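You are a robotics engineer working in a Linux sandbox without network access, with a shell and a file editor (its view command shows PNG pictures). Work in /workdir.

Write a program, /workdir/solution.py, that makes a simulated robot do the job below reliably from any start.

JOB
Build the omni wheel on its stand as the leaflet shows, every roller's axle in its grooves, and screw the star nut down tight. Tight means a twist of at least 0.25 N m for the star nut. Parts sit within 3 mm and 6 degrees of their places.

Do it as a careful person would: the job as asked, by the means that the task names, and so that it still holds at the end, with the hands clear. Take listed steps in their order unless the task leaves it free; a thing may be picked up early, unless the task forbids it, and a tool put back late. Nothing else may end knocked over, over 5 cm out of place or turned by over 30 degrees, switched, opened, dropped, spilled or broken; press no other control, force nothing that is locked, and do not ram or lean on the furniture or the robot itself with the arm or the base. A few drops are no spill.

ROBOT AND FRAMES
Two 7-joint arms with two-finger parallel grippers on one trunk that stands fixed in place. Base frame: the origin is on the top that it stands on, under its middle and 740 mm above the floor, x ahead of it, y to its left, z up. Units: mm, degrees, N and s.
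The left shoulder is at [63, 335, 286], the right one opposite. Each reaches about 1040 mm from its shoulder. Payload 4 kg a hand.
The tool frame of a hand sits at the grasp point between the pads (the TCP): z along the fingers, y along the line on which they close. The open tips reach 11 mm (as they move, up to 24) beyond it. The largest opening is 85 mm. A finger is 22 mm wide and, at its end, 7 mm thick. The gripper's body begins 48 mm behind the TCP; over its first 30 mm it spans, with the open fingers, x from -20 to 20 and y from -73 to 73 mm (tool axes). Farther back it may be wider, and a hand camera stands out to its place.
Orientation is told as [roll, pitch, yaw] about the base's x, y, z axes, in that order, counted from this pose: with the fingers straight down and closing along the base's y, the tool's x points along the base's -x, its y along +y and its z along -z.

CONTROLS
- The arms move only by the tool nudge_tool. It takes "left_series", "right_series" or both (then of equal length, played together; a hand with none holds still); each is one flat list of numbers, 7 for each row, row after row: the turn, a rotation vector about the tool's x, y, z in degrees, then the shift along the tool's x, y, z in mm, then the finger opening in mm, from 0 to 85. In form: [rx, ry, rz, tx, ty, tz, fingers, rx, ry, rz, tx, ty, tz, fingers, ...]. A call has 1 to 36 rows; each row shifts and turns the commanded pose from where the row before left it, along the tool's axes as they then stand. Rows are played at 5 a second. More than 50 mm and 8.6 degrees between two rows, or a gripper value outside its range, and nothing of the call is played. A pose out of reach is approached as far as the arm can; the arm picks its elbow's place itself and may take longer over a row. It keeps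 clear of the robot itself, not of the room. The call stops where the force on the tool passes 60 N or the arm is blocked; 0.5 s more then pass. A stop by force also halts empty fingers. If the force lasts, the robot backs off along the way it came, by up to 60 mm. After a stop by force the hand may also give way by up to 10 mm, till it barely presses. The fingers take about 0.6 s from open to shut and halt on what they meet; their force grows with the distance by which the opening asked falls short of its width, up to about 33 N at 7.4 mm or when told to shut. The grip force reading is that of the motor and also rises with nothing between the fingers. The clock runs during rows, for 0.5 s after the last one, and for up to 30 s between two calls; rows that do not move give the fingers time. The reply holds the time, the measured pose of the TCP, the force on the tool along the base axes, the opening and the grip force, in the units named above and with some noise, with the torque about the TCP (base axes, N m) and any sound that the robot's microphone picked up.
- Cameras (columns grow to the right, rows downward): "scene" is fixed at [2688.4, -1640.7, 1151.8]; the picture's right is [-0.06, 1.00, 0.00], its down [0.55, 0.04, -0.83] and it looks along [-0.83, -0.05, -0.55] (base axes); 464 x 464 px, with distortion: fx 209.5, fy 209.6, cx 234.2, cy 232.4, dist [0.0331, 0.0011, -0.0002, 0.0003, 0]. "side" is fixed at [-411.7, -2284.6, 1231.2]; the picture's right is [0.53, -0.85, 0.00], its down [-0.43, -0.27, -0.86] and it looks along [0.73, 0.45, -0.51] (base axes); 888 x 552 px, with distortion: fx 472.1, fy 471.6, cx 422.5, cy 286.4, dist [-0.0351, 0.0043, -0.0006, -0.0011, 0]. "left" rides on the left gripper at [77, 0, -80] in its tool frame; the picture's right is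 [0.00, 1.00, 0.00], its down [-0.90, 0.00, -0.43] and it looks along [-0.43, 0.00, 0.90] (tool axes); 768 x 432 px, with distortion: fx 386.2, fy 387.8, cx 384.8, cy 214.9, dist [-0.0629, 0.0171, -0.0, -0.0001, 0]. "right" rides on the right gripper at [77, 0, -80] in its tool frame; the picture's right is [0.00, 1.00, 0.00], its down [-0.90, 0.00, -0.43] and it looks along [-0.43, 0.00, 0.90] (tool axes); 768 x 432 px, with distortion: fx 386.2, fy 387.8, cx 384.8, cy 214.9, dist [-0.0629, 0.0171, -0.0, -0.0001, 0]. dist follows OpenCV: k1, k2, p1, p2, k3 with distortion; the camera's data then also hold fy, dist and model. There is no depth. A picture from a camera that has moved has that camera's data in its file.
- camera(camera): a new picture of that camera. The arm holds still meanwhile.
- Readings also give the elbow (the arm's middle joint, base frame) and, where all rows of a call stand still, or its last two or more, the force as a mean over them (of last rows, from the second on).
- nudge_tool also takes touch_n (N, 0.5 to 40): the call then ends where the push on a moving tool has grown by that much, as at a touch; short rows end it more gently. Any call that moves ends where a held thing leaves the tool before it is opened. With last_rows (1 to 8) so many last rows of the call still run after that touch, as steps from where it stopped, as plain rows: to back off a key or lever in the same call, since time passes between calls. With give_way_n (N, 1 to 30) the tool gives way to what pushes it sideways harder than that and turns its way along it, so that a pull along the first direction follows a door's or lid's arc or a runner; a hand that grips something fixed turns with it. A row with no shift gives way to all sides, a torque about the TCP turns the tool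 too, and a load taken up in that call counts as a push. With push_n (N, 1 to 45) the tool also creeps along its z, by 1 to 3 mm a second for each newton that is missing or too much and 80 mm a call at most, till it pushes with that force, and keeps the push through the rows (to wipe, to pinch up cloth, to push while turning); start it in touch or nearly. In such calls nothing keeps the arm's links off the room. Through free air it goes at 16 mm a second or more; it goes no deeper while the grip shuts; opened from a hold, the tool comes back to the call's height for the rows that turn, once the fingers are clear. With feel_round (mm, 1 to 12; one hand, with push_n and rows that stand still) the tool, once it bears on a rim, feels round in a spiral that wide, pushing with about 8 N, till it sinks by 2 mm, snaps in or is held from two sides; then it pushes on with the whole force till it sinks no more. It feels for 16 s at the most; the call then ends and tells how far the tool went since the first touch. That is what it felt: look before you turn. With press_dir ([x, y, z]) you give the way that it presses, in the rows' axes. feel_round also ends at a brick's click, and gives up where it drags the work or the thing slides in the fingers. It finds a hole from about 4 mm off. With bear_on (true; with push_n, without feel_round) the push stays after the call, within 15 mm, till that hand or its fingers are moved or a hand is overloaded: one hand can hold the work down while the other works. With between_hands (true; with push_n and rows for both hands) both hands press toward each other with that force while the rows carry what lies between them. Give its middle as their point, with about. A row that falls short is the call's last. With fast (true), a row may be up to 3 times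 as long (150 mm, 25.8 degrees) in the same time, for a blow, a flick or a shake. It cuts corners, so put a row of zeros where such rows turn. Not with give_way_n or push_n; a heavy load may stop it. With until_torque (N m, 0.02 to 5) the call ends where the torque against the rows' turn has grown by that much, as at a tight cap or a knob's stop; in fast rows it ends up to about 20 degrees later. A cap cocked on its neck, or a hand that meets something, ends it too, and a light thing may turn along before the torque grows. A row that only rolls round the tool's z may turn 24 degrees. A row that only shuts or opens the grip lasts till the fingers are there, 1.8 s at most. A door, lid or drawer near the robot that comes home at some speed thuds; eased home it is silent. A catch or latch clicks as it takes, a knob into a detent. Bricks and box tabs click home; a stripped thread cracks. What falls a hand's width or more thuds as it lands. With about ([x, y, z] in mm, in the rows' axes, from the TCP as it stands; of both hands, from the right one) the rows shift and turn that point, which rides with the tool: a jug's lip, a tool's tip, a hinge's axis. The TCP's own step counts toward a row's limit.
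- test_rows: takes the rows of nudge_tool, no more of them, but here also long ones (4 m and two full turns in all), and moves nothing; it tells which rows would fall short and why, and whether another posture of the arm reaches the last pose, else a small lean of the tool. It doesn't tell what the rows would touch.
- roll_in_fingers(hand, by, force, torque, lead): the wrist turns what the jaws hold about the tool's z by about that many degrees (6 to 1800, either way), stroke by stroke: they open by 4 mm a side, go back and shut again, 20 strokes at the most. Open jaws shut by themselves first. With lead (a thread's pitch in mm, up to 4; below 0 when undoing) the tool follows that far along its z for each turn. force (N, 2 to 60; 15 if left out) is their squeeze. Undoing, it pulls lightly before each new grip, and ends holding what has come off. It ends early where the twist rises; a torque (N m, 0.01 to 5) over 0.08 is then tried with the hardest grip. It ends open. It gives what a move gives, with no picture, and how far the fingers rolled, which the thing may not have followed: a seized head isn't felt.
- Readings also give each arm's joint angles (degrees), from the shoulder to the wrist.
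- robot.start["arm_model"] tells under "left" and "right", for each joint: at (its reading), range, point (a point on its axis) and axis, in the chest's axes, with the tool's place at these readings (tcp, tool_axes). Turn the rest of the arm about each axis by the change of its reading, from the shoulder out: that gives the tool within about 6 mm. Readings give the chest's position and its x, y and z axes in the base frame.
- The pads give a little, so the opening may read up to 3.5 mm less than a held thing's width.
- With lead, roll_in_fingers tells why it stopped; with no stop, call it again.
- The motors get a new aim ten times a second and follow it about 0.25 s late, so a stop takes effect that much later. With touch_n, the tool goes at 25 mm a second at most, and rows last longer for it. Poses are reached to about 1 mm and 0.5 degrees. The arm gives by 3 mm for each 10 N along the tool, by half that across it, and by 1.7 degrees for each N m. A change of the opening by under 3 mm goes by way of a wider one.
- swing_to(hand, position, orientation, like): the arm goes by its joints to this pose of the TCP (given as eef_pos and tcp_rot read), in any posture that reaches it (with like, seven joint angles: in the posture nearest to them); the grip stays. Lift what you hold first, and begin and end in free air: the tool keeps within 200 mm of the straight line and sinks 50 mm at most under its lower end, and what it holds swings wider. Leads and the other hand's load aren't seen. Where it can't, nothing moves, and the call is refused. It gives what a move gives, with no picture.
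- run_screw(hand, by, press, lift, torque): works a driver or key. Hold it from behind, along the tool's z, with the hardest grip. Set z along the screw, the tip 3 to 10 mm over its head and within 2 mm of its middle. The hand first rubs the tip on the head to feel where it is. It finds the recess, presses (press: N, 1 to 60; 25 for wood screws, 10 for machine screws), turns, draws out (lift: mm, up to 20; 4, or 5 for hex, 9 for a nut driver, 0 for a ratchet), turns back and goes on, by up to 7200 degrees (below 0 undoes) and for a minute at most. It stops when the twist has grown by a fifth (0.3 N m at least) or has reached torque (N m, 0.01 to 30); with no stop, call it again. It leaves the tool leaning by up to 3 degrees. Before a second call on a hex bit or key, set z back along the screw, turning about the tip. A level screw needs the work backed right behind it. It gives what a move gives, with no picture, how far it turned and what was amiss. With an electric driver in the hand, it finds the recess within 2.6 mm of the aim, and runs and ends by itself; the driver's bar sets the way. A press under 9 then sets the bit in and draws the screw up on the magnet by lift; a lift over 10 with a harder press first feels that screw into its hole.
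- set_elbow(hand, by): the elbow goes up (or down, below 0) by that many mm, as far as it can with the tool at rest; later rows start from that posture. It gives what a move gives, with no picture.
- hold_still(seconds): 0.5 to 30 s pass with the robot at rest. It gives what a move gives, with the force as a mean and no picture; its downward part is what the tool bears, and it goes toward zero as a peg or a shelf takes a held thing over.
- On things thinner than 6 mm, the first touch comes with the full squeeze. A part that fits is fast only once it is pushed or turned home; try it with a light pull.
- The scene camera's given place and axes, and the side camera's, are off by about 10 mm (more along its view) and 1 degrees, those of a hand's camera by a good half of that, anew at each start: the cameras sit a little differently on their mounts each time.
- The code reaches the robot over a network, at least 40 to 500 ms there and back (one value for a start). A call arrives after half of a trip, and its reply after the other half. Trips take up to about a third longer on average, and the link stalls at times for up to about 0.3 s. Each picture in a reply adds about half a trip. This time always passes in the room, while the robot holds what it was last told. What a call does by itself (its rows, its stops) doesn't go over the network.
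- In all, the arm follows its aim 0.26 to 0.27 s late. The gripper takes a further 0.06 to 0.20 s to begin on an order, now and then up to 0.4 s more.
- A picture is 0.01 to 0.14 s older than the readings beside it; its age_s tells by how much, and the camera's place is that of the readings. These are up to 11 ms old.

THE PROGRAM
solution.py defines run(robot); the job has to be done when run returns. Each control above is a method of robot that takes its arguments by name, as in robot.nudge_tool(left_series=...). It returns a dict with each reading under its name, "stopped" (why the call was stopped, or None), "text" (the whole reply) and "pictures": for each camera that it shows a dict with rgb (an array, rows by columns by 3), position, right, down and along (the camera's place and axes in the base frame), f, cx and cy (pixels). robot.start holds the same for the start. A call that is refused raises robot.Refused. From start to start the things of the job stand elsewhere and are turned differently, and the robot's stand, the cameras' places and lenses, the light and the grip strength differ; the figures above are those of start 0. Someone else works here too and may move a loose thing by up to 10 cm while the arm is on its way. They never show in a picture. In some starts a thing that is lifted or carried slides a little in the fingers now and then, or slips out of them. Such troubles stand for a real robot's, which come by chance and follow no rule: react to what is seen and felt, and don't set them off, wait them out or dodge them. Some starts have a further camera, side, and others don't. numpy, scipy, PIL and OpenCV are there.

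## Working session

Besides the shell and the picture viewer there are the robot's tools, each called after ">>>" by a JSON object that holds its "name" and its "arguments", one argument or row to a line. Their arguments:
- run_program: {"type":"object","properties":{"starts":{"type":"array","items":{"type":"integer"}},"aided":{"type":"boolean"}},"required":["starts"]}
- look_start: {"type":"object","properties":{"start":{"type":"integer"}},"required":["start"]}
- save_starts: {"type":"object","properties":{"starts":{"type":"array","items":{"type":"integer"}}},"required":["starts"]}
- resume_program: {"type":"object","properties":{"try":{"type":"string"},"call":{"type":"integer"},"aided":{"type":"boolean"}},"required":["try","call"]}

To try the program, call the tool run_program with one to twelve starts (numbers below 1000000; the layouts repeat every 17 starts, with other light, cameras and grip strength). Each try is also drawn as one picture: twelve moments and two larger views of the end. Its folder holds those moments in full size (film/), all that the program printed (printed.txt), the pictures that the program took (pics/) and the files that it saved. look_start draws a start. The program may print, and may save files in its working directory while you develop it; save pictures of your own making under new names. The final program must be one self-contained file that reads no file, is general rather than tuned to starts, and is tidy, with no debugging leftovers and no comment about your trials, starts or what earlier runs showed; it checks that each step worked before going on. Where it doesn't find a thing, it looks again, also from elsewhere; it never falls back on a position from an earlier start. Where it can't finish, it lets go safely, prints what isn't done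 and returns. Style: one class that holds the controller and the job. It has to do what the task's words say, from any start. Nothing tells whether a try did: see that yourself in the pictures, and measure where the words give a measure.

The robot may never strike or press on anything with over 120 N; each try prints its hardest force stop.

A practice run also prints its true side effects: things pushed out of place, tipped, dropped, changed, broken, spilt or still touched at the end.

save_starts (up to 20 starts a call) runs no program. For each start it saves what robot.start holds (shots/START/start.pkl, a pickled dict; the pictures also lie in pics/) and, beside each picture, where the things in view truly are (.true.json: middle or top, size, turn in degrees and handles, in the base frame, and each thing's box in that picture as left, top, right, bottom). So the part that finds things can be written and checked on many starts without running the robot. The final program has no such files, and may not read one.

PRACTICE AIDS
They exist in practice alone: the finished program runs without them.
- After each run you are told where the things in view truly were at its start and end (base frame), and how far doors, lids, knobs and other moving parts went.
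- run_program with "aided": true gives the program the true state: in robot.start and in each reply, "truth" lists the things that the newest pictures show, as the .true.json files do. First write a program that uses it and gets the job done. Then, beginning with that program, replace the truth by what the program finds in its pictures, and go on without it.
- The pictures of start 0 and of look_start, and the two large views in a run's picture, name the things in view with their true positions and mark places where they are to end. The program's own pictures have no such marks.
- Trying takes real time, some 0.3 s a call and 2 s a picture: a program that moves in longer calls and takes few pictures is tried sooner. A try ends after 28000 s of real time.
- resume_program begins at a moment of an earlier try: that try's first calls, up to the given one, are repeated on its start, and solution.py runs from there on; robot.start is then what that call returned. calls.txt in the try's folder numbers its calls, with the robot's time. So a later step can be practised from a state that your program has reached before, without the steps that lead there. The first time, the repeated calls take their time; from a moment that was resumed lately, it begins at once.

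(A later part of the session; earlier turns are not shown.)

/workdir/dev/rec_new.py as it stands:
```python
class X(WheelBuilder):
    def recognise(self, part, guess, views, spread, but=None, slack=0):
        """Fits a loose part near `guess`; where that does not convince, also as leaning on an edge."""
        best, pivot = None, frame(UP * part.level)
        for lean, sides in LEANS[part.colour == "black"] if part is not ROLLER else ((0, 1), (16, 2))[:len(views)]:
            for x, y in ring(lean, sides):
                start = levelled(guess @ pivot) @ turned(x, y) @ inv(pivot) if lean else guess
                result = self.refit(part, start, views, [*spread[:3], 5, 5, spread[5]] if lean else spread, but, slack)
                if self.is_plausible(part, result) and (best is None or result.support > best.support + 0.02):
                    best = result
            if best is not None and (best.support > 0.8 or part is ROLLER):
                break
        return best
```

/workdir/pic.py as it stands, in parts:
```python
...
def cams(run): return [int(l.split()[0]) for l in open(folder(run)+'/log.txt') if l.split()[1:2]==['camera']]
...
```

```bash
cd /workdir; cat src/a_vision.py
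```

```text
"""Builds the omni wheel on its stand with the right arm and its hand camera.

Parts are located by fitting their edges to pictures. Poses are 4 x 4 matrices in the base
frame; lengths are in mm and angles in degrees.
"""
import re
from contextlib import suppress
from itertools import product
from types import SimpleNamespace as Record

import cv2
import numpy as np

UP = np.array([0.0, 0.0, 1.0])


# ---------------------------------------------------------------- geometry

def rot(vector):
    return cv2.Rodrigues(np.radians(np.asarray(vector, float)))[0]


def rot_vector(matrix):
    return np.degrees(cv2.Rodrigues(np.ascontiguousarray(matrix[:3, :3]))[0].ravel())


def frame(position=(0, 0, 0), rotation=np.eye(3)):
    pose = np.eye(4)
    pose[:3, :3], pose[:3, 3] = rotation, position
    return pose


def turned(x=0.0, y=0.0, z=0.0):
    return frame(rotation=rot([x, y, z]))


def nudged(step):
    return frame(step[:3], rot(step[3:6]))


def raised(pose, height):
    return frame(UP * height) @ pose


def at_height(pose, z):
    return raised(pose, z - pose[2, 3])


def inv(pose):
    return frame(-pose[:3, :3].T @ pose[:3, 3], pose[:3, :3].T)


def put(pose, points):
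    return points @ pose[:3, :3].T + pose[:3, 3]


def norm(vectors):
    return np.linalg.norm(vectors, axis=-1)


def unit(vectors):
    return vectors / (norm(vectors)[..., None] + 1e-12)


def wrap(angle, period=360.0):
    return (angle + period / 2) % period - period / 2


def heading(vector):
    return np.degrees(np.arctan2(vector[1], vector[0]))


def angle_between(a, b):
    return np.degrees(np.arccos(np.clip(unit(a) @ unit(b), -1, 1)))


def tilt(pose):
    return angle_between(pose[:3, 2], UP)


def gap(a, b):
    """Distance and angle between two poses."""
    return norm(a[:3, 3] - b[:3, 3]), norm(rot_vector(inv(a) @ b))


def levelled(pose):
    return frame(pose[:3, 3], rot([0, 0, heading(pose[:3, 1]) - 90]))


# ---------------------------------------------------------------- shapes of the parts

def ring(radius, count=72):
    angles = np.linspace(0, 2 * np.pi, count, endpoint=False)
    return np.c_[np.cos(angles), np.sin(angles)] * np.reshape(radius, (-1, 1))


def square(half):
    return np.array([[1, 1], [-1, 1], [-1, -1], [1, -1]]) * float(half)


def plate_outline(turn, grooves):
    """Four roller pockets, the first facing `turn`, with or without the axle grooves."""
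    side = [(29.2, 11.7), (32.6, 23.35)]
    if grooves:
        side += [(42.0, 23.35), (42.0, 32.0), (50.35, 32.0), (50.35, 23.35)]
    side = np.array(side)
    arc = np.radians(np.linspace(22.5, 67.5, 13))
    quarter = np.vstack([side[::-1] * [1, -1], [[28.1, 0]], side,
                         np.c_[np.cos(arc), np.sin(arc)] * 60.95])
    return np.vstack([quarter @ rot([0, 0, turn + 90 * k])[:2, :2].T for k in range(4)])


def prism_edges(outline, low, high, faces=("top", "bottom", "walls"), spacing=2.5):
    """Edge samples as rows of point, tangent, two face normals and a flag for smooth edges."""
    sides = np.roll(outline, -1, axis=0) - outline
    along = np.c_[unit(sides), np.zeros(len(sides))]
    out = np.cross(along, UP)
    rows = []

    def shares(length):
        count = max(1, round(length / spacing))
        return (np.arange(count) + 0.5) / count

    for i, corner in enumerate(outline):
        for face, z, normal in (("top", high, UP), ("bottom", low, -UP)):
            if face in faces:
                rows += [[*(corner + s * sides[i]), z, *along[i], *out[i], *normal, 0]
                         for s in shares(norm(sides[i]))]
        if "walls" in faces and np.cross(along[i - 1], along[i])[2] > 1e-6:
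            smooth = along[i - 1] @ along[i] > 0.85
            rows += [[*corner, low + s * (high - low), *UP, *out[i - 1], *out[i], smooth]
                     for s in shares(high - low)]
    return np.array(rows, float).reshape(-1, 13)


def layered(layers):
    """Tells which points lie in a stack of layers, each (low, high, outline, holes...)."""
    cell = 0.25
    half = max(abs(layer[2]).max() for layer in layers) + 1
    size = int(2 * half / cell) + 2
    levels = sorted({z for layer in layers for z in layer[:2]})
    filled = np.zeros((len(levels) + 1, size, size), bool)
    for low, high, *outlines in layers:
        polygons = [np.round((o + half) / cell * 16).astype(np.int32) for o in outlines]
        mask = cv2.fillPoly(np.zeros((size, size), np.uint8), polygons, 1, shift=4)
        filled[levels.index(low) + 1:levels.index(high) + 1] |= mask > 0

    def inside(points):
        ij = np.clip(np.round((points[..., :2] + half) / cell).astype(int), 0, size - 1)
        return filled[np.searchsorted(levels, points[..., 2]), ij[..., 1], ij[..., 0]]
    return inside


def shape(name, edges, inside, outline, level, **more):
    """A part's edges and volume; `outline` is what it looks like from above, at `level`."""
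    edges = np.vstack(edges)
    return Record(name=name, points=edges[:, :3], tangents=edges[:, 3:6], face_a=edges[:, 6:9],
                  face_b=edges[:, 9:12], smooth=edges[:, 12] > 0, inside=inside, level=level,
                  outline=prism_edges(outline, 0, 0, ("top",), 1.0), **more)


def plate_shape(name, colour, height, decks):
    """A plate made of decks (low, high, outline, grooved outline or None) round the square hole."""
    hole = square(6.3)[::-1]
    edges, layers = [prism_edges(hole, 0, height, ("top",))], []
    for low, high, outline, grooved in decks:
        if grooved is None:
            edges.append(prism_edges(outline, low, high))
            layers.append((low, high, outline, hole))
        else:
            edges += [prism_edges(grooved, low, high, ("top",)),
                      prism_edges(outline, low, high, ("bottom", "walls"))]
            layers += [(low, high - 7, outline, hole), (high - 7, high, grooved, hole)]
    _, level, outline, grooved = [deck for deck in decks if abs(deck[2]).max() > 50][-1]
    return shape(name, edges, layered(layers), outline if grooved is None else grooved, level,
                 colour=colour, period=90, core=24, radius=61, height=height)


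def stand_shape():
    layers = [(0, 14, square(69.9)), (14, 35.6, ring(15.6)), (35.6, 41.1, ring(24.95)),
              (41.1, 116.2, square(6)), (116.2, 137.5, ring(3.6, 24))]
    faces = [("top", "walls"), ("walls",), ("top", "bottom", "walls"), ("walls",), ("top", "walls")]
    edges = [prism_edges(outline, low, high, f) for (low, high, outline), f in zip(layers, faces)]
    return shape("stand", edges, layered(layers), square(70), 14,
                 colour="grey", period=90, core=60, radius=99, height=14)


def nut_shape():
    angles = np.linspace(0, 2 * np.pi, 96, endpoint=False)
    star, hole = ring(19.3 + 2.94 * np.cos(6 * angles), 96), ring(4.6, 24)[::-1]
    edges = [prism_edges(star, 6, 18.7), prism_edges(hole, 0, 18.7, ("top",))]
    return shape("star nut", edges, layered([(6, 18.7, star, hole)]), star, 17,
                 colour="black", period=60, core=14, radius=23, height=19)


def roller_shape():
    """A barrel on an axle along y, with its origin in the middle."""
    def girth(y):
        return np.where(abs(y) <= 21.7, 16.3 - 4.0 * (y / 21.7) ** 2, 3.0)

    def inside(points):
        return (abs(points[..., 1]) < 31) & (norm(points[..., ::2]) < girth(points[..., 1]))

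    def round_at(angles, y):
        return np.c_[np.cos(angles), np.full(len(angles), y), np.sin(angles)]

    angles, half_step = np.linspace(0, 2 * np.pi, 72, endpoint=False), np.pi / 72
    stub = np.linspace(23.5, 29.5, 5)
    edges = []
    for y in np.r_[np.linspace(-20, 20, 27), stub, -stub]:
        slope = (girth(y + 0.5) - girth(y - 0.5))
        edges.append(np.c_[round_at(angles, y / girth(y)) * girth(y),
                           unit(round_at(angles, 0) * slope + [0, 1, 0]),
                           unit(round_at(angles - half_step, -slope)),
                           unit(round_at(angles + half_step, -slope)), np.ones(72)])
    for end in (-1, 1):
        edges.append(np.c_[round_at(angles, 0) * girth(21.7) + [0, 21.7 * end, 0],
                           round_at(angles + np.pi / 2, 0), unit(round_at(angles, 0.37 * end)),
                           np.tile([0, end, 0, 1], (72, 1))][::2])
    ys = np.linspace(-21.7, 21.7, 9)
    outline = np.vstack([np.c_[girth(ys), ys], np.c_[-girth(ys), -ys]])
    return shape("roller", edges, inside, outline, 0,
                 colour="black", period=180, core=12, radius=32, height=16)


STAND, NUT, ROLLER = stand_shape(), nut_shape(), roller_shape()
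BOTTOM = plate_shape("orange plate", "orange", 18,
                     [(0, 17.9, plate_outline(0, False), plate_outline(0, True))])
MIDDLE = plate_shape("white plate", "white", 36,
                     [(0, 14.45, plate_outline(0, False), None),
                      (14.45, 35.95, plate_outline(45, False), plate_outline(45, True))])
TOP = plate_shape("yellow plate", "yellow", 23.45,
                  [(0, 11.45, plate_outline(45, False), None), (11.45, 23.45, ring(18.95), None)])


def finger_reach(opening):
    """How far the finger tips stand beyond the TCP; they swing forward as they close."""
    return np.sqrt(57.5 ** 2 - (opening / 2 - 5.7) ** 2) - 33.2


def finger_boxes(opening):
    """Both fingers with their links, as (low corner, high corner) in the tool frame."""
    tip, half = finger_reach(opening), opening / 2
    boxes = [((-11, half, tip - 38), (11, half + 8, tip)),
             ((-11, half, tip - 38), (11, half + 14, tip - 18)),
             ((-19, half - 4, -80), (19, min(half + 34, 73), tip - 36))]
    boxes += [((low[0], -high[1], low[2]), (high[0], -low[1], high[2])) for low, high in boxes]
    return np.array(boxes, float)


# ---------------------------------------------------------------- pictures

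def make_view(picture, hand, opening):
    u, _, vt = np.linalg.svd(np.array([picture[k] for k in ("right", "down", "along")]).T)
    image = cv2.GaussianBlur(np.asarray(picture["rgb"], np.float32)[..., :3], (0, 0), 0.7)
    return Record(image=image, pose=frame(picture["position"], u @ vt), hand=hand, opening=opening,
                  focal=np.array([picture["f"], picture.get("fy", picture["f"])]),
                  centre=np.array([picture["cx"], picture["cy"]]),
                  lens=np.array(picture.get("dist", np.zeros(5)), float), field=None)


def project(view, points):
    """Pixels of points given in the camera's frame."""
    depth = np.maximum(points[..., 2], 1.0)
    x, y = np.clip(points[..., 0] / depth, -1.8, 1.8), np.clip(points[..., 1] / depth, -1.8, 1.8)
    k1, k2, p1, p2, k3 = view.lens
    r2 = x * x + y * y
    gain = 1 + r2 * (k1 + r2 * (k2 + r2 * k3))
    return np.stack([x * gain + 2 * p1 * x * y + p2 * (r2 + 2 * x * x),
                     y * gain + p1 * (r2 + 2 * y * y) + 2 * p2 * x * y], -1) * view.focal + view.centre


def in_sight(view, camera, points, margin):
    """Which points are inside the picture and not behind a finger grown by `margin`."""
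    pixels = project(view, put(inv(camera), points))
    clear = np.all((pixels > 5) & (pixels < np.array(view.image.shape[1::-1]) - 6), axis=-1)
    eye = (inv(view.hand) @ camera)[:3, 3]
    rays = put(inv(view.hand), points) - eye + 1e-9
    for low, high in finger_boxes(view.opening):
        a, b = (low - margin - eye) / rays, (high + margin - eye) / rays
        enter, leave = np.minimum(a, b).max(-1), np.maximum(a, b).min(-1)
        clear &= ~((enter < leave) & (enter < 1) & (leave > 0))
    return clear


def facing_edges(part, pose, camera):
    """Indices of the edge samples turned towards the camera, and all samples' lines of sight."""
    sight = unit((inv(pose) @ camera)[:3, 3] - part.points)
    a, b = (sight * part.face_a).sum(1), (sight * part.face_b).sum(1)
    return np.flatnonzero(np.where(part.smooth, a * b < 0, np.maximum(a, b) > 0.1)), sight


def visible_edges(part, pose, view, camera, others):
    """Indices of the edge samples that should show; `others` are (part, pose) that may hide them."""
    index, sight = facing_edges(part, pose, camera)
    index = index[in_sight(view, camera, put(pose, part.points[index]), 1.5)]
    start = part.points[index] + 0.5 * unit(part.face_a[index] + part.face_b[index])
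    steps = np.r_[np.arange(0.5, 12, 0.8), np.arange(12, 170, 2.5)]
    rays = start[:, None] + sight[index][:, None] * steps[:, None]
    hidden = part.inside(rays).any(1)
    for other, other_pose in others:
        hidden |= other.inside(put(inv(other_pose) @ pose, rays)).any(1)
    return index[~hidden]


def direction_field(image, contrast, blur):
    """Doubled-angle unit vectors across the edges of a picture; faint edges count for less."""
    dx = cv2.Sobel(image, cv2.CV_32F, 1, 0, scale=0.125)
    dy = cv2.Sobel(image, cv2.CV_32F, 0, 1, scale=0.125)
    xx, yy, xy = (dx * dx).sum(2), (dy * dy).sum(2), (dx * dy).sum(2)
    strength = xx + yy
    scale = strength + contrast ** 2 + 0.15 * cv2.dilate(strength, np.ones((5, 5), np.uint8))
    return cv2.GaussianBlur(np.dstack([(xx - yy) / scale, 2 * xy / scale]), (0, 0), blur)


def doubled(normals):
    return np.c_[normals[:, 0] ** 2 - normals[:, 1] ** 2, 2 * normals[:, 0] * normals[:, 1]]


def best_shift(view, pixels, normals, reach):
    """The shift in the picture that lays the most samples on edges of their direction."""
    if view.field is None:
        view.field = direction_field(view.image, 4.0, 1.5)
    span = np.arange(-reach, reach + 1, 2)
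    shifts = np.stack(np.meshgrid(span, span), -1).reshape(-1, 2)
    some = slice(None, None, len(pixels) // 300 + 1)
    at = np.clip(np.round(pixels[some][None] + shifts[:, None]).astype(int),
                 0, np.array(view.image.shape[1::-1]) - 1)
    score = (view.field[at[..., 1], at[..., 0]] * doubled(normals[some])).sum(2).mean(1)
    return shifts[np.argmax(score - 0.05 * norm(shifts) / reach)]


def match_edges(part, index, in_camera, view, reach, slack=0):
    """Looks across each sample for an edge within `reach` pixels, after a shift of up to `slack`."""
    points = part.points[index]
    pixels = project(view, put(in_camera, points))
    along = unit(project(view, put(in_camera, points + 0.1 * part.tangents[index])) - pixels)
    normals = along[:, ::-1] * [-1, 1]
    if slack:
        pixels = pixels + best_shift(view, pixels, normals, slack)
    offsets = np.arange(-reach - 1.5, reach + 1.51, 0.5)
    profile = 0
    for aside in (-1.5, 0, 1.5):
        at = (pixels + aside * along)[:, None] + offsets[:, None] * normals[:, None]
        profile = profile + cv2.remap(view.image, at.astype(np.float32), None, cv2.INTER_CUBIC,
                                      borderMode=cv2.BORDER_REPLICATE) / 3
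    slope = norm(profile[:, 4:] - profile[:, :-4]) / 2
    offsets, middle = offsets[3:-3], slope[:, 1:-1]
    peaks = (middle >= slope[:, :-2]) & (middle > slope[:, 2:]) & (middle > 2.0)
    score = peaks * np.sqrt(middle) / (1 + (offsets / (0.6 * reach)) ** 2)
    rows, best = np.arange(len(index)), score.argmax(1)
    before, peak, after = (slope[rows, best + k] for k in range(3))
    offset = offsets[best] + 0.25 * (before - after) / np.minimum(before - 2 * peak + after, -1e-6)
    found = score[rows, best] > 0
    return Record(points=points[found], normals=normals[found],
                  pixels=(pixels + offset[:, None] * normals)[found],
                  weights=np.minimum(peak[found] / 12, 1))


def fit(part, guess, spread, views, mount, others=(), slack=0, reach=8, mount_spread=None):
    """Fits a part's pose to the edges in the views, and with `mount_spread` the camera mount too.

    `spread` says how far the guess may be off along and about the part's axes. The result's
    support is the share of the expected edges that the worst view shows in their place; `shown`
    is the share of its edges that nothing hides in the last view.
    """
    free = 6 if mount_spread is None else 12
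    stiffness = 1 / np.r_[spread, np.ones(6) if mount_spread is None else mount_spread][:free] ** 2
    state = np.zeros(12)

    def placed(view, values):
        return inv(view.pose @ mount @ nudged(values[6:])) @ guess @ nudged(values)

    def misfit(view, edges, values):
        pixels = project(view, put(placed(view, values), edges.points))
        return ((pixels - edges.pixels) * edges.normals).sum(1)

    for width in np.round(np.geomspace(reach, 2.5, 7) * 2) / 2:
        matches = []
        for view in views:
            camera = view.pose @ mount @ nudged(state[6:])
            index = visible_edges(part, guess @ nudged(state), view, camera, others)
            if len(index) < 15:
                return Record(pose=guess, mount=mount, support=0.0, shown=0.0)
            edges = match_edges(part, index, placed(view, state), view, width, slack)
            matches.append((view, edges, len(index)))
        for round_ in range(3):
            matrix, vector = np.diag(stiffness), -stiffness * state[:free]
            for view, edges, count in matches:
                errors = misfit(view, edges, state)
                slopes = np.stack([misfit(view, edges, state + step) - errors
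                                   for step in np.eye(12)[:free] * 1e-3], 1) * 1e3
                soft = width / 4 + (slack if round_ == 0 else 0)
                weights = edges.weights / (1 + (errors / soft) ** 2) * min(1, 100 / count) * 8 / width
                matrix += slopes.T @ (slopes * weights[:, None])
                vector -= slopes.T @ (weights * errors)
            state[:free] += np.linalg.solve(matrix, vector)
        slack = 0
    support = min((abs(misfit(view, edges, state)) < 1.0).sum() / count
                  for view, edges, count in matches)
    pose = guess @ nudged(state)
    return Record(pose=pose, mount=mount @ nudged(state[6:]), support=support,
                  shown=len(index) / len(facing_edges(part, pose, camera)[0]))


def plan_image(view, camera, area, level, cell):
    """The picture as seen from straight above at one height, and which of its pixels count."""
    x, y = np.meshgrid(np.arange(*area[0], cell), np.arange(*area[1], cell))
    points = np.dstack([x, y, np.full(x.shape, level)]).astype(float)
    blur = 0.4 * cell * view.focal[0] / max(camera[2, 3] - level, 60)
    pixels = project(view, put(inv(camera), points)).astype(np.float32)
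    image = cv2.remap(cv2.GaussianBlur(view.image, (0, 0), blur), pixels, None, cv2.INTER_LINEAR,
                      borderMode=cv2.BORDER_REPLICATE)
    seen = in_sight(view, camera, points[::4, ::4], 2.0).repeat(4, 0).repeat(4, 1)
    return image, seen[:x.shape[0], :x.shape[1]], points


def bench_colour(view, area):
    """The bench top's colour, taken from the brighter half of a wide view."""
    image, seen, _ = plan_image(view, view.pose, area, 0, 4)
    pixels = image[seen] + 1
    return np.median(pixels[pixels.min(1) >= np.median(pixels.min(1))], axis=0)


def has_colour(image, colour, bench):
    """Pixels of a part's colour, judged against the colour of the grey bench top."""
    red, green, blue = np.moveaxis((image + 1) / bench, -1, 0)
    most, least = np.maximum(np.maximum(red, green), blue), np.minimum(np.minimum(red, green), blue)
    return {"orange": (red > 1.6 * green) & (red > 2 * blue),
            "yellow": (green > 1.6 * blue) & (red < 1.65 * green) & (red > green),
            "white": (least > 0.65) & (least > 0.75 * most),
            "grey": (most < 0.85) & (least > 0.7 * most),
            "black": (most < 0.65) & (blue < 1.35 * red + 0.02) & (red < 1.5 * blue + 0.02)}[colour]


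def colour_share(part, pose, view, camera, bench):
    """How much of the middle of a part at `pose` shows the part's colour."""
    flat = np.vstack([ring(part.core * share, 24) for share in (0.5, 0.7, 0.9)])
    points = put(pose, np.c_[flat, np.full(len(flat), part.level)])
    points = points[in_sight(view, camera, points, 1.0)]
    columns, rows = np.round(project(view, put(inv(camera), points))).astype(int).T
    return has_colour(view.image[rows, columns], part.colour, bench).sum() / max(len(points), 20)


def spot(part, view, camera, area, base, bench, count):
    """Likely poses, best first, of a part that lies about level with its origin at height `base`."""
    cell = 2 if part.radius > 40 else 1
    image, seen, points = plan_image(view, camera, area, base + part.level, cell)
    coloured = (has_colour(image, part.colour, bench) & seen).astype(np.float32)
    coloured = cv2.blur(coloured, (int(1.6 * part.core / cell),) * 2) > 0.55
    if not coloured.any():
        return []
    half = int(part.radius / cell) + 2
    crop = tuple(slice(max(i.min() - half, 0), i.max() + half) for i in np.nonzero(coloured))
    field = (direction_field(image, 3.0, 1.0) * seen[..., None])[crop]
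    best, best_turn = np.full(field.shape[:2], -1.0), np.zeros(field.shape[:2])
    for turn in np.arange(0, part.period, min(6, 240 / part.radius)):
        spin = rot([0, 0, turn])
        at = np.round(part.outline[:, :3] @ spin.T / cell).astype(int) + half
        kernel = np.zeros((2 * half + 1, 2 * half + 1, 2), np.float32)
        np.add.at(kernel, (at[:, 1], at[:, 0]), doubled(part.outline[:, 6:9] @ spin.T) / len(at))
        score = sum(cv2.filter2D(field[..., k], -1, kernel[..., k], borderType=cv2.BORDER_CONSTANT)
                    for k in range(2))
        best_turn[score > best] = turn
        best = np.maximum(best, score)
    best[~coloured[crop]] = -1
    poses = []
    while len(poses) < count and best.max() > 0.12:
        at = np.unravel_index(best.argmax(), best.shape)
        poses.append(frame([*points[crop][at][:2], base], rot([0, 0, best_turn[at]])))
        cv2.circle(best, (int(at[1]), int(at[0])), 2 * min(part.core, 20) // cell, -1, -1)
    return poses
```

```bash
cd /workdir; for r in runs/024_start{5,6,8}; do echo "== $r"; grep -E "^!!|^TRUTH" $r/log.txt | cut -c1-260; done | head -80; cat dev/e5.py; cat mk.py
```

```text
== runs/024_start5
!! DROP orange plate at [ 590.2 -315.   224.1] (call 51)
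TRUTH [('wheel plate', [610.0, -323.0, 22.0], 6), ('wheel plate', [705.0, -124.0, 28.0], 0), ('wheel plate', [883.0, -155.0, 22.0], 0)]
!! Mishap dropped (call 52)
!! see_on_stand -> None (call 62)
!! DROP roller at [ 351.3 -147.5  225. ] (call 167)
TRUTH [('ubber roller', [315.0, -139.0, 26.0], 59)]
!! Mishap dropped (call 168)
!! touch_roller -> None (call 177)
!! DROP roller at [ 454.3 -240.3  225.6] (call 266)
TRUTH [('ubber roller', [397.0, -256.0, 16.0], 71)]
!! Mishap dropped (call 267)
!! touch_roller -> None (call 276)
!! DROP white plate at [ 623.6 -180.8  225. ] (call 329)
TRUTH [('wheel plate', [511.0, -254.0, 51.0], 0), ('wheel plate', [660.0, -158.0, 28.0], 0), ('wheel plate', [883.0, -155.0, 22.0], 0)]
!! Mishap dropped (call 330)
!! see_on_stand -> None (call 340)
!! Refused swing_to it found no way there; nothing moved {'hand': 'right', 'position': [248.0059375330741, -167.71135769085708, 224.91974007419202], 'orientation': [0.0, 20.000000000314856, 38.03539195276111], 'like': [40.78801118512056, 13.422140619056998, 0.
!! DROP star nut at [ 598.3 -195.2  225. ] (call 570)
TRUTH [('star nut', [619.0, -177.0, 12.0], 11)]
!! Mishap dropped (call 571)
!! see_on_stand -> None (call 581)
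== runs/024_start6
!! DROP orange plate at [ 585.3 -222.3  224.9] (call 51)
TRUTH [('wheel plate', [594.0, -266.0, 15.0], 6), ('wheel plate', [719.0, -117.0, 28.0], 0), ('wheel plate', [882.0, -62.0, 22.0], 0)]
!! Mishap dropped (call 52)
!! see_on_stand -> None (call 64)
!! Refused swing_to it found no way there; nothing moved {'hand': 'right', 'position': [633.0241561661586, -266.77221693137733, 225.0], 'orientation': [-0.06808592882557606, 24.32512463917792, -1.4966101618979957], 'like': [5.359803986515097, 72.5566214717188,
!! Refused swing_to it found no way there; nothing moved {'hand': 'right', 'position': [633.0241561661586, -266.77221693137733, 225.0], 'orientation': [-0.06808592882557606, 24.32512463917792, -1.4966101618979957], 'like': [5.359803986515097, 72.5566214717188,
!! DROP white plate at [ 517.5 -123.3  224.3] (call 264)
TRUTH [('wheel plate', [498.0, -121.0, 51.0], 0), ('wheel plate', [619.0, -34.0, 24.0], 174), ('wheel plate', [882.0, -62.0, 22.0], 0)]
!! Mishap dropped (call 265)
!! see_on_stand -> None (call 275)
!! Unfinished no white plate was found within reach (call 327)
== runs/024_start8
!! DROP orange plate at [493.  -76.4 226.1] (call 52)
TRUTH [('wheel plate', [580.0, -279.0, 15.0], 175), ('wheel plate', [745.0, -89.0, 28.0], 0), ('wheel plate', [922.0, -85.0, 22.0], 0)]
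!! Mishap dropped (call 53)
!! see_on_stand -> None (call 63)
!! touch_roller -> None (call 182)
!! Mishap the roller does not go into its pocket (call 220)
!! touch_roller -> None (call 231)
!! touch_roller -> None (call 301)
!! Mishap the orange plate is not in its place (call 341)
!! touch_roller -> None (call 377)
!! Mishap the orange plate is not in its place (call 407)
!! touch_roller -> None (call 445)
!! Mishap the orange plate is not in its place (call 475)
!! touch_roller -> None (call 511)
!! Unfinished the roller does not go into its place (call 524)
# stress test: parts are let fall in mid-carry
import random
def main(b):
    rnd = random.Random(int(abs(b.reading['right_eef_pos'][0]*10)) + SEED)
    _cross = WheelBuilder.cross; dropped = set()
    def truth(part):
        t = b.robot.camera(camera='scene').get('truth', []); t = t['things'] if isinstance(t, dict) else t
        return [(x['name'][-12:], x['centre'], x.get('tilt')) for x in t if part.name.split()[-1] in x['name'] and 'cradle' not in x['name'] and 'board' not in x['name'] and not (part is ROLLER and x['centre'][2] in (29, 56, 92))]
    def cross(self, goal):
        key = len(self.built)
        if self.held is not None and self.held.firm and not self.held.grip.makeshift and key not in dropped and gap(self.hand(), goal)[0] > 120:
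            dropped.add(key)
            if rnd.random() < (0.35 if self.held.part is ROLLER else 0.6):
                part = self.held.part; share = rnd.uniform(0.1, 0.85); a = self.hand()
                qa, qb = self.posture(a)[0], self.posture(goal)[0]
                mid = frame(a[:3, 3] + share * (goal[:3, 3] - a[:3, 3]), hand_axes(heading(a[:3, 0]) - share * (qb[6] - qa[6]) + share * (qb[0] - qa[0]), 180 - tilt(a)))
                if self.swing(mid, self.posture(mid)[0]):
                    step = self.hand()[:3, :3].T @ unit(goal[:3, 3] - a[:3, 3]) * 12
                    self.reading = self.robot.nudge_tool(right_series=[v for o in (0, 85, 85, 85, 85) for v in (0, 0, 0, *step.tolist(), o)])
                    self.held.firm = False; self.set_fingers(0); self.play([], rest=8)
                    say(f"!! DROP {part.name} at {self.hand()[:3, 3]} (call {N[0]})"); say('TRUTH', truth(part))
                    raise Mishap('dropped')
        return _cross(self, goal)
    WheelBuilder.cross = cross
    b.build()
SEED = 7
"""mk.py final | dev [experiment.py [run call]...]"""
import sys,pickle,base64,glob,re
s=open('src/a_vision.py').read()+open('src/b_robot.py').read()
if sys.argv[1]!='final':
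    s+=open('dev/tail.py').read()
    if len(sys.argv)>2: s+=open(sys.argv[2]).read()
    saved={}
    for run,c in zip(sys.argv[3::2],sys.argv[4::2]):
        f=sorted(glob.glob(f'runs/{run}*/**/log.pkl',recursive=True))[0]; c=int(c)
        t=[float(l.split()[1]) for l in open(f.replace('log.pkl','calls.txt')) if l.split()[0]==str(c)][0]
        saved[t]=(c,base64.b64encode(pickle.load(open(f,'rb'))[1][c]))
    if saved: s+=f"\nSTATE={saved!r}\n"
compile(s,'solution.py','exec'); open('solution.py','w').write(s)
```

```bash
cd /workdir; cat dev/tail.py; cat sm.py; ls runs | sed 's/_start.*//' | uniq -c | tr '\n' ' '; grep -l "slipped" runs/*/log.txt | grep -v -E "019_|024_" | while read f; do echo "$f: $(grep -E 'slipped' $f | tr '\n' ';' | cut -c1-200)"; done
```

```text
# ---- development tail
import pickle, time, traceback, base64, sys
np.set_printoptions(precision=1, suppress=True, linewidth=200)
LOG = []; N = [0]; OUT = open('log.txt', 'w')
def say(*a): print(*a, file=OUT, flush=True)
def P(p): return f"{p[:3,3]} h{heading(p[:3,0]):.1f} t{min(tilt(p),180-tilt(p)):.1f}"
class Spy:
    def __init__(s, r): s.r = r; s.start = r.start; s.Refused = r.Refused
    def __getattr__(s, k):
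        f = getattr(s.r, k)
        def g(**kw):
            try: r = f(**kw); N[0] += 1
            except s.Refused as e: say(f"!! Refused {k} {e} {kw if k == 'swing_to' else ''} (call {N[0]})"); raise
            if k != 'camera' and 'right_eef_pos' in r:
                ex = [l for l in r['text'].split('\n') if not l.startswith(('t:', 'left_', 'right_', 'chest', "right joints allow", "left joints allow"))]
                o = {a: b for a, b in kw.items() if 'series' not in a and k != 'swing_to'}
                n = len(kw.get('right_series', kw.get('left_series', []))) // 7
                say(f"  {N[0]} {k[:5]}{n} {o or ''} t{r['t']} {r['right_eef_pos']} {r['right_tcp_rot']} F{r['right_wrist_force']} M{r['right_moment']} w{r['right_grip_width']} q{np.round(r['right_joint angles']).astype(int).tolist()}", r['stopped'] or '', ex or '')
            else: say(f"  {N[0]} {k}", r['text'][:200] if k != 'camera' else '')
            return r
        return g
_fit = fit
def fit(part, guess, spread, views, mount, others=(), *a, **k):
    r = _fit(part, guess, spread, views, mount, others, *a, **k)
    d = inv(guess) @ r.pose
    if r.support > .55 or a[:1] != (0,): say(f"    fit {part.name} {P(r.pose)} d{d[:3,3]}{rot_vector(d)} s{r.support:.2f}" + (f" mount {r.mount[:3,3]} {rot_vector(r.mount).round(2).tolist()}" if 'mount_spread' in k else ''))
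    LOG.append(dict(n=views[-1].n, first=(views[0].n, views[0].hand, views[0].opening), part=part.name, guess=guess, pose=r.pose, mount=r.mount, support=r.support, hand=views[-1].hand, opening=views[-1].opening, spread=spread, others=[(o.name, p) for o, p in others], a=a))
    return r
_look = WheelBuilder.look
def look(self):
    v = _look(self); v.n = N[0]; return v
WheelBuilder.look = look
PARTS = {p.name: p for p in (STAND, BOTTOM, MIDDLE, TOP, NUT, ROLLER)}
def freeze(b):
    def f(i): return None if i is None else {**vars(i), 'part': i.part.name}
    return dict(mount=b.mount, bench=b.bench, stand=b.stand, held=f(b.held), loose=[f(i) for i in b.loose], built=[f(i) for i in b.built], opening=dict(b.opening), camera_on_hand=b.camera_on_hand, shoulder=b.shoulder, links=b.links, vacant=list(b.vacant))
def thaw(robot, s):
    b = WheelBuilder.__new__(WheelBuilder); b.robot = robot; b.reading = robot.start
    def f(i): return None if i is None else Record(**{**i, 'part': PARTS[i['part']]})
    vars(b).update(s); b.held = f(s['held']); b.loose = [f(i) for i in s['loose']]; b.built = [f(i) for i in s['built']]
    return b
STATES = {}
def traced(name):
    f = getattr(WheelBuilder, name)
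    def g(self, *a, **k):
        say(f"{name} {[getattr(x, 'name', None) or getattr(getattr(x, 'part', None), 'name', None) or (x if np.isscalar(x) else '') for x in a]} at call {N[0]}")
        STATES[N[0]] = pickle.dumps(freeze(self))
        try: r = f(self, *a, **k)
        except (Mishap, Unfinished) as e:
            if not hasattr(e, 'said'): e.said = say(f"!! {type(e).__name__} {e} (call {N[0]})")
            raise
        if isinstance(r, (bool, np.bool_)): say(f"{name} -> {r}")
        if name.startswith(('see_', 'touch_')) and r is None: say(f"!! {name} -> None (call {N[0]})")
        return r
    setattr(WheelBuilder, name, g)
for _n in dir(WheelBuilder):
    if _n.startswith(('add_', 'find_', 'survey', 'search', 'fetch', 'grasp', 'let_go', 'thread', 'lay_', 'touch_', 'tighten', 'free_', 'set_down', 'see_', 'follow_')): traced(_n)
_run = run
def run(robot):
    t = time.time(); c = time.process_time()
    try:
        if STATE:
            N[0], state = STATE[min(STATE, key=lambda t: abs(t - robot.start['t']))]; main(thaw(Spy(robot), pickle.loads(base64.b64decode(state))))
        elif main: main(WheelBuilder(Spy(robot)))
        else: _run(Spy(robot))
    except Exception: print(traceback.format_exc()[-1500:]); say(traceback.format_exc())
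    pickle.dump((LOG, STATES), open('log.pkl', 'wb')); print('calls', N[0], 'real', round(time.time() - t), 'cpu', round(time.process_time() - c))
main = STATE = None
"""compact summary of a run: notable lines only"""
import sys,glob,re,ast
for run in sys.argv[1:]:
  for f in sorted(glob.glob(f'runs/{run}*/log.txt')):
    out=[]; step=''; press=''; last=-9
    for l in open(f):
        if 'at call' in l: step=l.split(' at call')[0].replace("'",'').replace('[','').replace(']','').replace(' plate','')
        m=re.match(r'  (\d+) (\w+) (\{.*?\})? *t([\d.]+) (\[.*?\]) (\[.*?\]) F(\[.*?\]) M(\[.*?\]) w([\d.]+) q(\[.*?\])(.*)',l)
        if m:
            F=ast.literal_eval(m.group(7)); q=ast.literal_eval(m.group(10)); rest=m.group(11).strip()
            p=re.search(r'hardest press[^:]*: (\d+)',rest); press=p.group(1) if p else press
            rest=re.sub(r"'(hardest press|stops so far|the left upper)[^']*',? ?",'',rest).replace('[]','').strip()
            rest=re.sub(r'stopped in row \d+ \(right hand\): |; the commanded.*','',rest)
            if 'changed by as much' in rest: rest='' if sum(x*x for x in F)<150 else 'touch'
            if sum(x*x for x in F)>150 or rest or abs(q[2])>30:
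                n=int(m.group(1))
                if n-last>1 or rest: out.append(f"{n} {step[:18]} {m.group(2)} {m.group(5)} F{F} {q if abs(q[2])>30 else ''} {rest[:110]}".replace(', ',' '))
                last=n
        elif '-> False' in l or l.startswith('!!') or 'Error' in l or 'Unfinished' in l or 'Refused' in l: out.append(l.strip()[:150])
    print('==',f.split('/')[1],'press',press); print('\n'.join(out[:25]))
      1 002       1 003       1 004       1 005       1 006       1 007       1 008       2 009       4 010       1 011       1 012       8 013       1 014      12 015       1 016       1 017       1 018      12 019       1 020       1 021       1 022      12 023      12 024 runs/013_start21/log.txt: !! Mishap the roller slipped (call 380);
runs/013_start24/log.txt: !! Mishap the orange plate slipped (call 192);
runs/015_start34/log.txt: !! Mishap the white plate slipped (call 193);
runs/015_start48/log.txt: !! Mishap the orange plate slipped (call 48);!! Mishap the roller slipped (call 270);
runs/023_start52/log.txt: !! Mishap the star nut slipped (call 408);
runs/023_start53/log.txt: !! Mishap the white plate slipped (call 200);
runs/023_start62/log.txt: !! Mishap the roller slipped (call 278);!! Mishap the yellow plate slipped (call 361);
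runs/023_start66/log.txt: !! Mishap the roller slipped (call 313);
```

```bash
cd /workdir; grep -l "slipped" runs/*/log.txt | grep -v -E "019_|024_" | while read f; do echo "== $f"; grep -E -B40 'slipped' $f | grep -E "^  [0-9]+ (nudge|swing)|slipped" | grep -B3 slipped | sed -E 's/ M\[[^]]*\]//; s/ q\[[^]]*\]//; s/hardest press[^]]*//' | cut -c1-210; done
```

```text
== runs/013_start21/log.txt
  377 nudge6  t785.3 [211.6, -77.9, 146.6] [-0.3, 10.1, 88.3] F[-0.1, -0.3, 0.4] w61.8  
  379 nudge2  t786.9 [210.0, -76.9, 224.6] [-0.3, 10.0, 88.3] F[-0.5, 0.4, -0.8] w61.8  
  380 swing0  t790.8 [284.7, -54.2, 228.2] [-0.3, 7.3, 124.6] F[0.3, -0.1, 0.2] w0.0 stopped (right hand): the held thing left the tool; the commanded pose is now the measured one ['heard: thud', 'stopped (righ
!! Mishap the roller slipped (call 380)
== runs/013_start24/log.txt
  189 nudge6  t438.6 [509.8, -361.1, 122.2] [0.0, 29.8, -83.5] F[0.3, -0.2, -1.5] w59.1  
  191 nudge3  t440.5 [511.0, -360.3, 225.3] [0.0, 29.8, -83.5] F[-0.8, -0.3, -1.4] w59.1  
  192 nudge22  t444.1 [498.7, -205.8, 226.9] [0.5, 29.8, 7.5] F[-1.0, 2.1, 0.1] w0.0 stopped in row 14 (right hand): the held thing left the tool; the commanded pose is now the measured one ['heard: thud', 'sto
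!! Mishap the orange plate slipped (call 192)
== runs/015_start34/log.txt
  191 nudge1 {'touch_n': 15} t405.6 [702.7, -120.7, 60.0] [-0.1, 10.2, 126.7] F[0.0, -0.5, -2.4] w58.2  
  192 nudge3  t406.8 [702.8, -120.7, 60.5] [-0.1, 10.2, 126.7] F[0.0, -0.3, -2.4] w58.2  
  193 nudge6  t409.3 [693.6, -108.6, 159.1] [-0.1, 10.2, 126.7] F[0.0, -0.8, -0.3] w0.1 stopped in row 6 (right hand): the held thing left the tool; the commanded pose is now the measured one ['stopped in row 6
!! Mishap the white plate slipped (call 193)
== runs/015_start48/log.txt
  45 nudge6  t139.6 [711.2, -311.8, 131.6] [0.1, 30.0, -96.6] F[0.0, 0.4, -0.8] w58.6  
  47 nudge3  t141.5 [711.8, -313.1, 225.6] [0.1, 30.1, -96.6] F[0.4, -0.3, -1.3] w58.6  
  48 swing0  t144.0 [520.6, -217.1, 224.6] [0.2, 29.8, -62.4] F[0.5, -0.7, 0.8] w0.1 stopped (right hand): the held thing left the tool; the commanded pose is now the measured one ['heard: thud', 'stopped (righ
!! Mishap the orange plate slipped (call 48)
--
  267 nudge6  t569.5 [207.0, -106.3, 147.6] [-0.7, 10.1, 89.3] F[-0.2, 0.8, -1.3] w62.0  
  269 nudge2  t571.1 [207.3, -108.8, 225.7] [-0.7, 10.1, 89.2] F[0.5, 0.1, 0.2] w62.0  
  270 swing0  t575.7 [283.5, -89.9, 229.4] [-0.5, 7.0, 134.8] F[-1.0, 0.4, -0.6] w0.1 stopped (right hand): the held thing left the tool; the commanded pose is now the measured one ['heard: thud', 'stopped (rig
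!! Mishap the roller slipped (call 270)
== runs/023_start52/log.txt
  405 nudge6  t850.2 [699.5, -57.9, 140.2] [0.3, 20.2, -90.9] F[0.1, 0.4, -0.8] w40.2  
  407 nudge3  t852.0 [699.2, -56.8, 226.6] [0.3, 20.2, -90.9] F[-1.3, -0.1, -0.2] w40.2  
  408 swing0  t855.0 [584.9, -89.6, 211.3] [1.1, 36.1, -58.9] F[-0.2, -0.5, -1.2] w0.0 stopped (right hand): the held thing left the tool; the commanded pose is now the measured one ['heard: thud', 'stopped (ri
!! Mishap the star nut slipped (call 408)
== runs/023_start53/log.txt
  198 nudge1 {'touch_n': 15} t459.9 [688.1, -135.7, 57.2] [-0.1, -0.2, -52.7] F[0.5, 1.0, -1.0] w58.1  
  199 nudge3  t461.2 [688.4, -135.8, 57.3] [-0.1, -0.2, -52.7] F[-0.2, 0.1, -2.1] w58.1  
  200 nudge6  t463.6 [687.4, -134.2, 156.4] [0.2, 0.1, -52.6] F[-0.8, 0.5, 0.2] w0.1 stopped in row 6 (right hand): the held thing left the tool; the commanded pose is now the measured one ['stopped in row 6 (r
!! Mishap the white plate slipped (call 200)
== runs/023_start62/log.txt
  275 nudge6  t603.4 [202.6, -195.3, 135.4] [0.1, 30.1, 81.0] F[0.8, 0.1, 0.5] w62.1  
  277 nudge3  t605.4 [202.4, -195.8, 225.6] [0.1, 30.2, 81.1] F[0.0, 0.4, -0.2] w62.1  
  278 swing0  t608.6 [467.9, -146.8, 221.7] [0.2, 3.3, 92.0] F[-0.2, 0.3, -0.4] w0.0 stopped (right hand): the held thing left the tool; the commanded pose is now the measured one ['heard: thud', 'stopped (righ
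!! Mishap the roller slipped (call 278)
--
  358 nudge3  t763.9 [863.7, -45.0, 58.1] [0.1, 34.6, -168.0] F[-0.1, 0.2, -0.5] w37.3  
  359 nudge6  t765.9 [815.2, -55.6, 140.9] [0.1, 34.6, -168.1] F[0.7, 0.3, -0.7] w37.3  
  361 nudge3  t767.9 [814.9, -54.1, 224.5] [0.1, 34.5, -168.1] F[-0.2, -0.1, -1.9] w3.4  ['heard: thud']
!! Mishap the yellow plate slipped (call 361)
== runs/023_start66/log.txt
  310 nudge6  t654.4 [201.2, -217.8, 125.9] [0.1, 40.2, 75.6] F[0.1, -0.3, -0.5] w61.9  
  312 nudge3  t656.2 [200.1, -219.1, 225.1] [0.0, 40.1, 75.6] F[-0.2, -0.1, -1.6] w61.9  
  313 swing0  t660.7 [341.6, -123.8, 206.3] [-0.1, 20.6, 144.8] F[0.6, -0.3, 0.4] w0.0 stopped (right hand): the held thing left the tool; the commanded pose is now the measured one ['heard: thud', 'stopped (ri
!! Mishap the roller slipped (call 313)
```

```bash
cd /workdir; cat dev/off.py; echo ------; cat dev/o10.py; echo -----; cat pic.py; echo ----; cat dev/e6.py | cut -c1-200; ls runs/024_start1 runs/024_start1/pics | head -30; nproc
```

```text
import sys,time; sys.path.insert(0,'/workdir')
from pic import *
exec(open('/workdir/src/a_vision.py').read()+open('/workdir/src/b_robot.py').read())
PARTS={p.name:p for p in (STAND,BOTTOM,MIDDLE,TOP,NUT,ROLLER)}
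np.set_printoptions(precision=1,suppress=True,linewidth=200)
TRUTH=pickle.load(open('/workdir/dev/truth.pkl','rb'))
def thaw(s):
    b=WheelBuilder.__new__(WheelBuilder)
    def f(i): return None if i is None else Record(**{**i,'part':PARTS[i['part']]})
    vars(b).update(s); b.held=f(s['held']); b.loose=[f(i) for i in s['loose']]; b.built=[f(i) for i in s['built']]
    return b
def entries(run,name): return [int(l.split('at call ')[1]) for l in open(folder(run)+'/log.txt') if l.startswith(name+' ') and 'at call' in l]
def truth_dist(run,item):
    T=TRUTH[int(run.split('start')[1])%17]; key={'roller':'roller','star nut':'nut'}.get(item.part.name,'plate')
    c=put(item.pose,UP*(0 if item.part is ROLLER else item.part.height/2))
    d=[c-np.array(t['centre']) for t in T if key in t['name']]
    return min(d,key=lambda v:norm(v[:2]))
------
from off import *
exec(open('/workdir/dev/rec_new.py').read())
LEANS={False:((0,1),(8,6),(20,8),(35,10)),True:((0,1),(22,6))}
run='019_start1'; S=states(run); c=cams(run); b=thaw(S[281]); b.__class__=X
for n in (272,281,284,293,302):
    v=rawview(run,n,b.camera_on_hand)
    for floor in (7,25,45):
        t=time.time(); b.loose=[i for i in b.loose if i.part is not MIDDLE]
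        g=spot(MIDDLE,v,v.pose@b.mount,WORK_AREA,floor,b.bench,3)
        b.note(MIDDLE,v,floor=floor)
        print(n,floor,[x[:2,3] for x in g],[(put(i.pose,UP*18),round(tilt(i.pose)),round(i.worth,2)) for i in b.loose if i.part is MIDDLE],round(time.time()-t,1))
-----
"""pic.py run n... [rRUN n...] -> view/a.png raw pictures at camera calls"""
from ov import *
def picfile(run,n):
    cams=[int(l.split()[0]) for l in open(folder(run)+'/log.txt') if l.split()[1:2]==['camera']]
    return sorted(glob.glob(folder(run)+'/pics/*_right.png'),key=lambda n:int(os.path.basename(n).split('_')[0]))[-len(cams):][cams.index(n)]
def cams(run): return [int(l.split()[0]) for l in open(folder(run)+'/log.txt') if l.split()[1:2]==['camera']]
def states(run): return {k:pickle.loads(v) for k,v in pickle.load(open(folder(run)+'/log.pkl','rb'))[1].items()}
def rawview(run,n,coh,opening=85):
    f=picfile(run,n); p=json.load(open(f[:-4]+'.json')); p['rgb']=cv2.imread(f)[:,:,::-1]
    v=make_view(p,None,opening); v.hand=v.pose@inv(coh); v.raw=p['rgb']; v.n=n; return v
if __name__=='__main__':
    run=sys.argv[1]; ims=[]
    for a in sys.argv[2:]:
        if a.startswith('r'): run=a[1:]; continue
        n=min(c for c in cams(run) if c>=int(a)); im=cv2.imread(picfile(run,n)); s=float(os.environ.get('S',1))
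        im=cv2.resize(im,None,fx=s,fy=s,interpolation=cv2.INTER_AREA); cv2.putText(im,f"{run} {n}",(4,14),0,.5,(0,255,0),1); ims.append(im)
    sheet(ims,2)
----
# carry on with the next COUNT parts
def main(b):
    for _ in range(COUNT):
        n = len(b.built)
        if n == 0: b.add_bottom_plate()
        elif n == 5: b.add_plate(MIDDLE)
        elif n == 10: b.add_plate(TOP)
        elif n == 11: b.add_nut()
        elif n == 12: b.tighten_nut(); break
        else:
            plate = b.plates()[-1]; turn = (n - 1) * 90 if n < 5 else (n - 6) * 90 + 45
            b.add(ROLLER, lambda: b.pocket(plate, turn), lambda _: b.lay_roller(plate, turn), b.touch_roller)
    b.free_hand()
COUNT = 1
runs/024_start1:
calls.txt
film
film.png
log.pkl
log.txt
pics
printed.txt
solution.py

runs/024_start1/pics:
000_left.json
000_left.png
000_right.json
000_right.png
000_scene.json
000_scene.png
000_side.json
000_side.png
006_right.json
006_right.png
010_right.json
010_right.png
014_right.json
014_right.png
018_right.json
018_right.png
023_right.json
023_right.png
029_right.json
2
```

```bash
cd /workdir; for s in 1 6 12 15; do echo == $s; grep -E "at call|^!!" runs/024_start$s/log.txt | awk '/DROP (orange|white)/{c=14} c-->0' | cut -c1-110 | tr '\n' ';'; echo; done
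```

```text
== 1
!! DROP orange plate at [510.6 -90.  225.1] (call 53);!! Mishap dropped (call 54);free_hand [''] at call 54;let_go [16.1, 40] at call 54;follow_stand [] at call 56;see_on_stand ['orange plate', '', np.float64(37.8), np.float64(44.8)] at call 59;!! see_on_stand -> None (call 64);search ['orange plate'] at call 64;follow_stand [] at call 64;survey [''] at call 68;fetch ['orange plate', ''] at call 77;grasp ['orange plate', ''] at call 80;thread_on ['', np.float64(41.8)] at call 89;let_go [74] at call 101;
== 6
!! DROP orange plate at [ 585.3 -222.3  224.9] (call 51);!! Mishap dropped (call 52);free_hand [''] at call 52;let_go [16.0, 40] at call 52;follow_stand [] at call 54;see_on_stand ['orange plate', '', np.float64(37.8), np.float64(44.8)] at call 57;!! see_on_stand -> None (call 64);search ['orange plate'] at call 64;follow_stand [] at call 64;survey [''] at call 68;fetch ['orange plate', ''] at call 77;!! Refused swing_to it found no way there; nothing moved {'hand': 'right', 'position': [633.0241561661586, -26;!! Refused swing_to it found no way there; nothing moved {'hand': 'right', 'position': [633.0241561661586, -26;grasp ['orange plate', ''] at call 81;!! DROP white plate at [ 517.5 -123.3  224.3] (call 264);!! Mishap dropped (call 265);free_hand [''] at call 265;let_go [16.0, 40] at call 265;follow_stand [] at call 267;see_on_stand ['white plate', '', np.float64(55.8), np.float64(62.8)] at call 270;!! see_on_stand -> None (call 275);search ['white plate'] at call 275;follow_stand [] at call 275;survey [''] at call 279;fetch ['white plate', ''] at call 288;survey ['', ''] at call 291;survey ['', ''] at call 304;survey ['', ''] at call 317;
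== 12
!! DROP white plate at [ 488.3 -257.1  224.4] (call 257);!! Mishap dropped (call 258);free_hand [''] at call 258;let_go [16.0, 40] at call 258;follow_stand [] at call 260;see_on_stand ['white plate', '', np.float64(55.8), np.float64(62.8)] at call 263;!! see_on_stand -> None (call 270);search ['white plate'] at call 270;follow_stand [] at call 270;survey [''] at call 274;fetch ['white plate', ''] at call 283;survey ['', ''] at call 286;survey ['', ''] at call 299;survey ['', ''] at call 312;
== 15
!! DROP orange plate at [ 523.4 -158.5  224. ] (call 51);!! Mishap dropped (call 52);free_hand [''] at call 52;let_go [16.2, 40] at call 52;follow_stand [] at call 54;see_on_stand ['orange plate', '', np.float64(37.8), np.float64(44.8)] at call 57;!! see_on_stand -> None (call 64);search ['orange plate'] at call 64;follow_stand [] at call 64;survey [''] at call 68;fetch ['orange plate', ''] at call 77;survey ['', ''] at call 77;survey ['', ''] at call 86;survey ['', ''] at call 95;
```

```bash
cd /workdir; S=0.8 python3 pic.py 024_start1 68 80 r024_start6 279 288 r024_start12 274 283 r024_start15 68 74; python3 -c "
from pic import *
for r in ('024_start1','024_start6','024_start12','024_start15'): print(r,[c for c in cams(r) if (55<c<90 or 262<c<292)])"
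```

```text
024_start1 [59, 62, 64, 68, 71, 74, 77, 80, 89, 278, 281, 284, 287, 290]
024_start6 [57, 60, 64, 68, 71, 74, 77, 81, 265, 270, 273, 275, 279, 282, 285, 288, 291]
024_start12 [61, 65, 69, 73, 77, 81, 85, 89, 263, 266, 270, 274, 277, 280, 283, 286, 290]
024_start15 [57, 60, 64, 68, 71, 74, 77, 80, 83, 86, 89]
```

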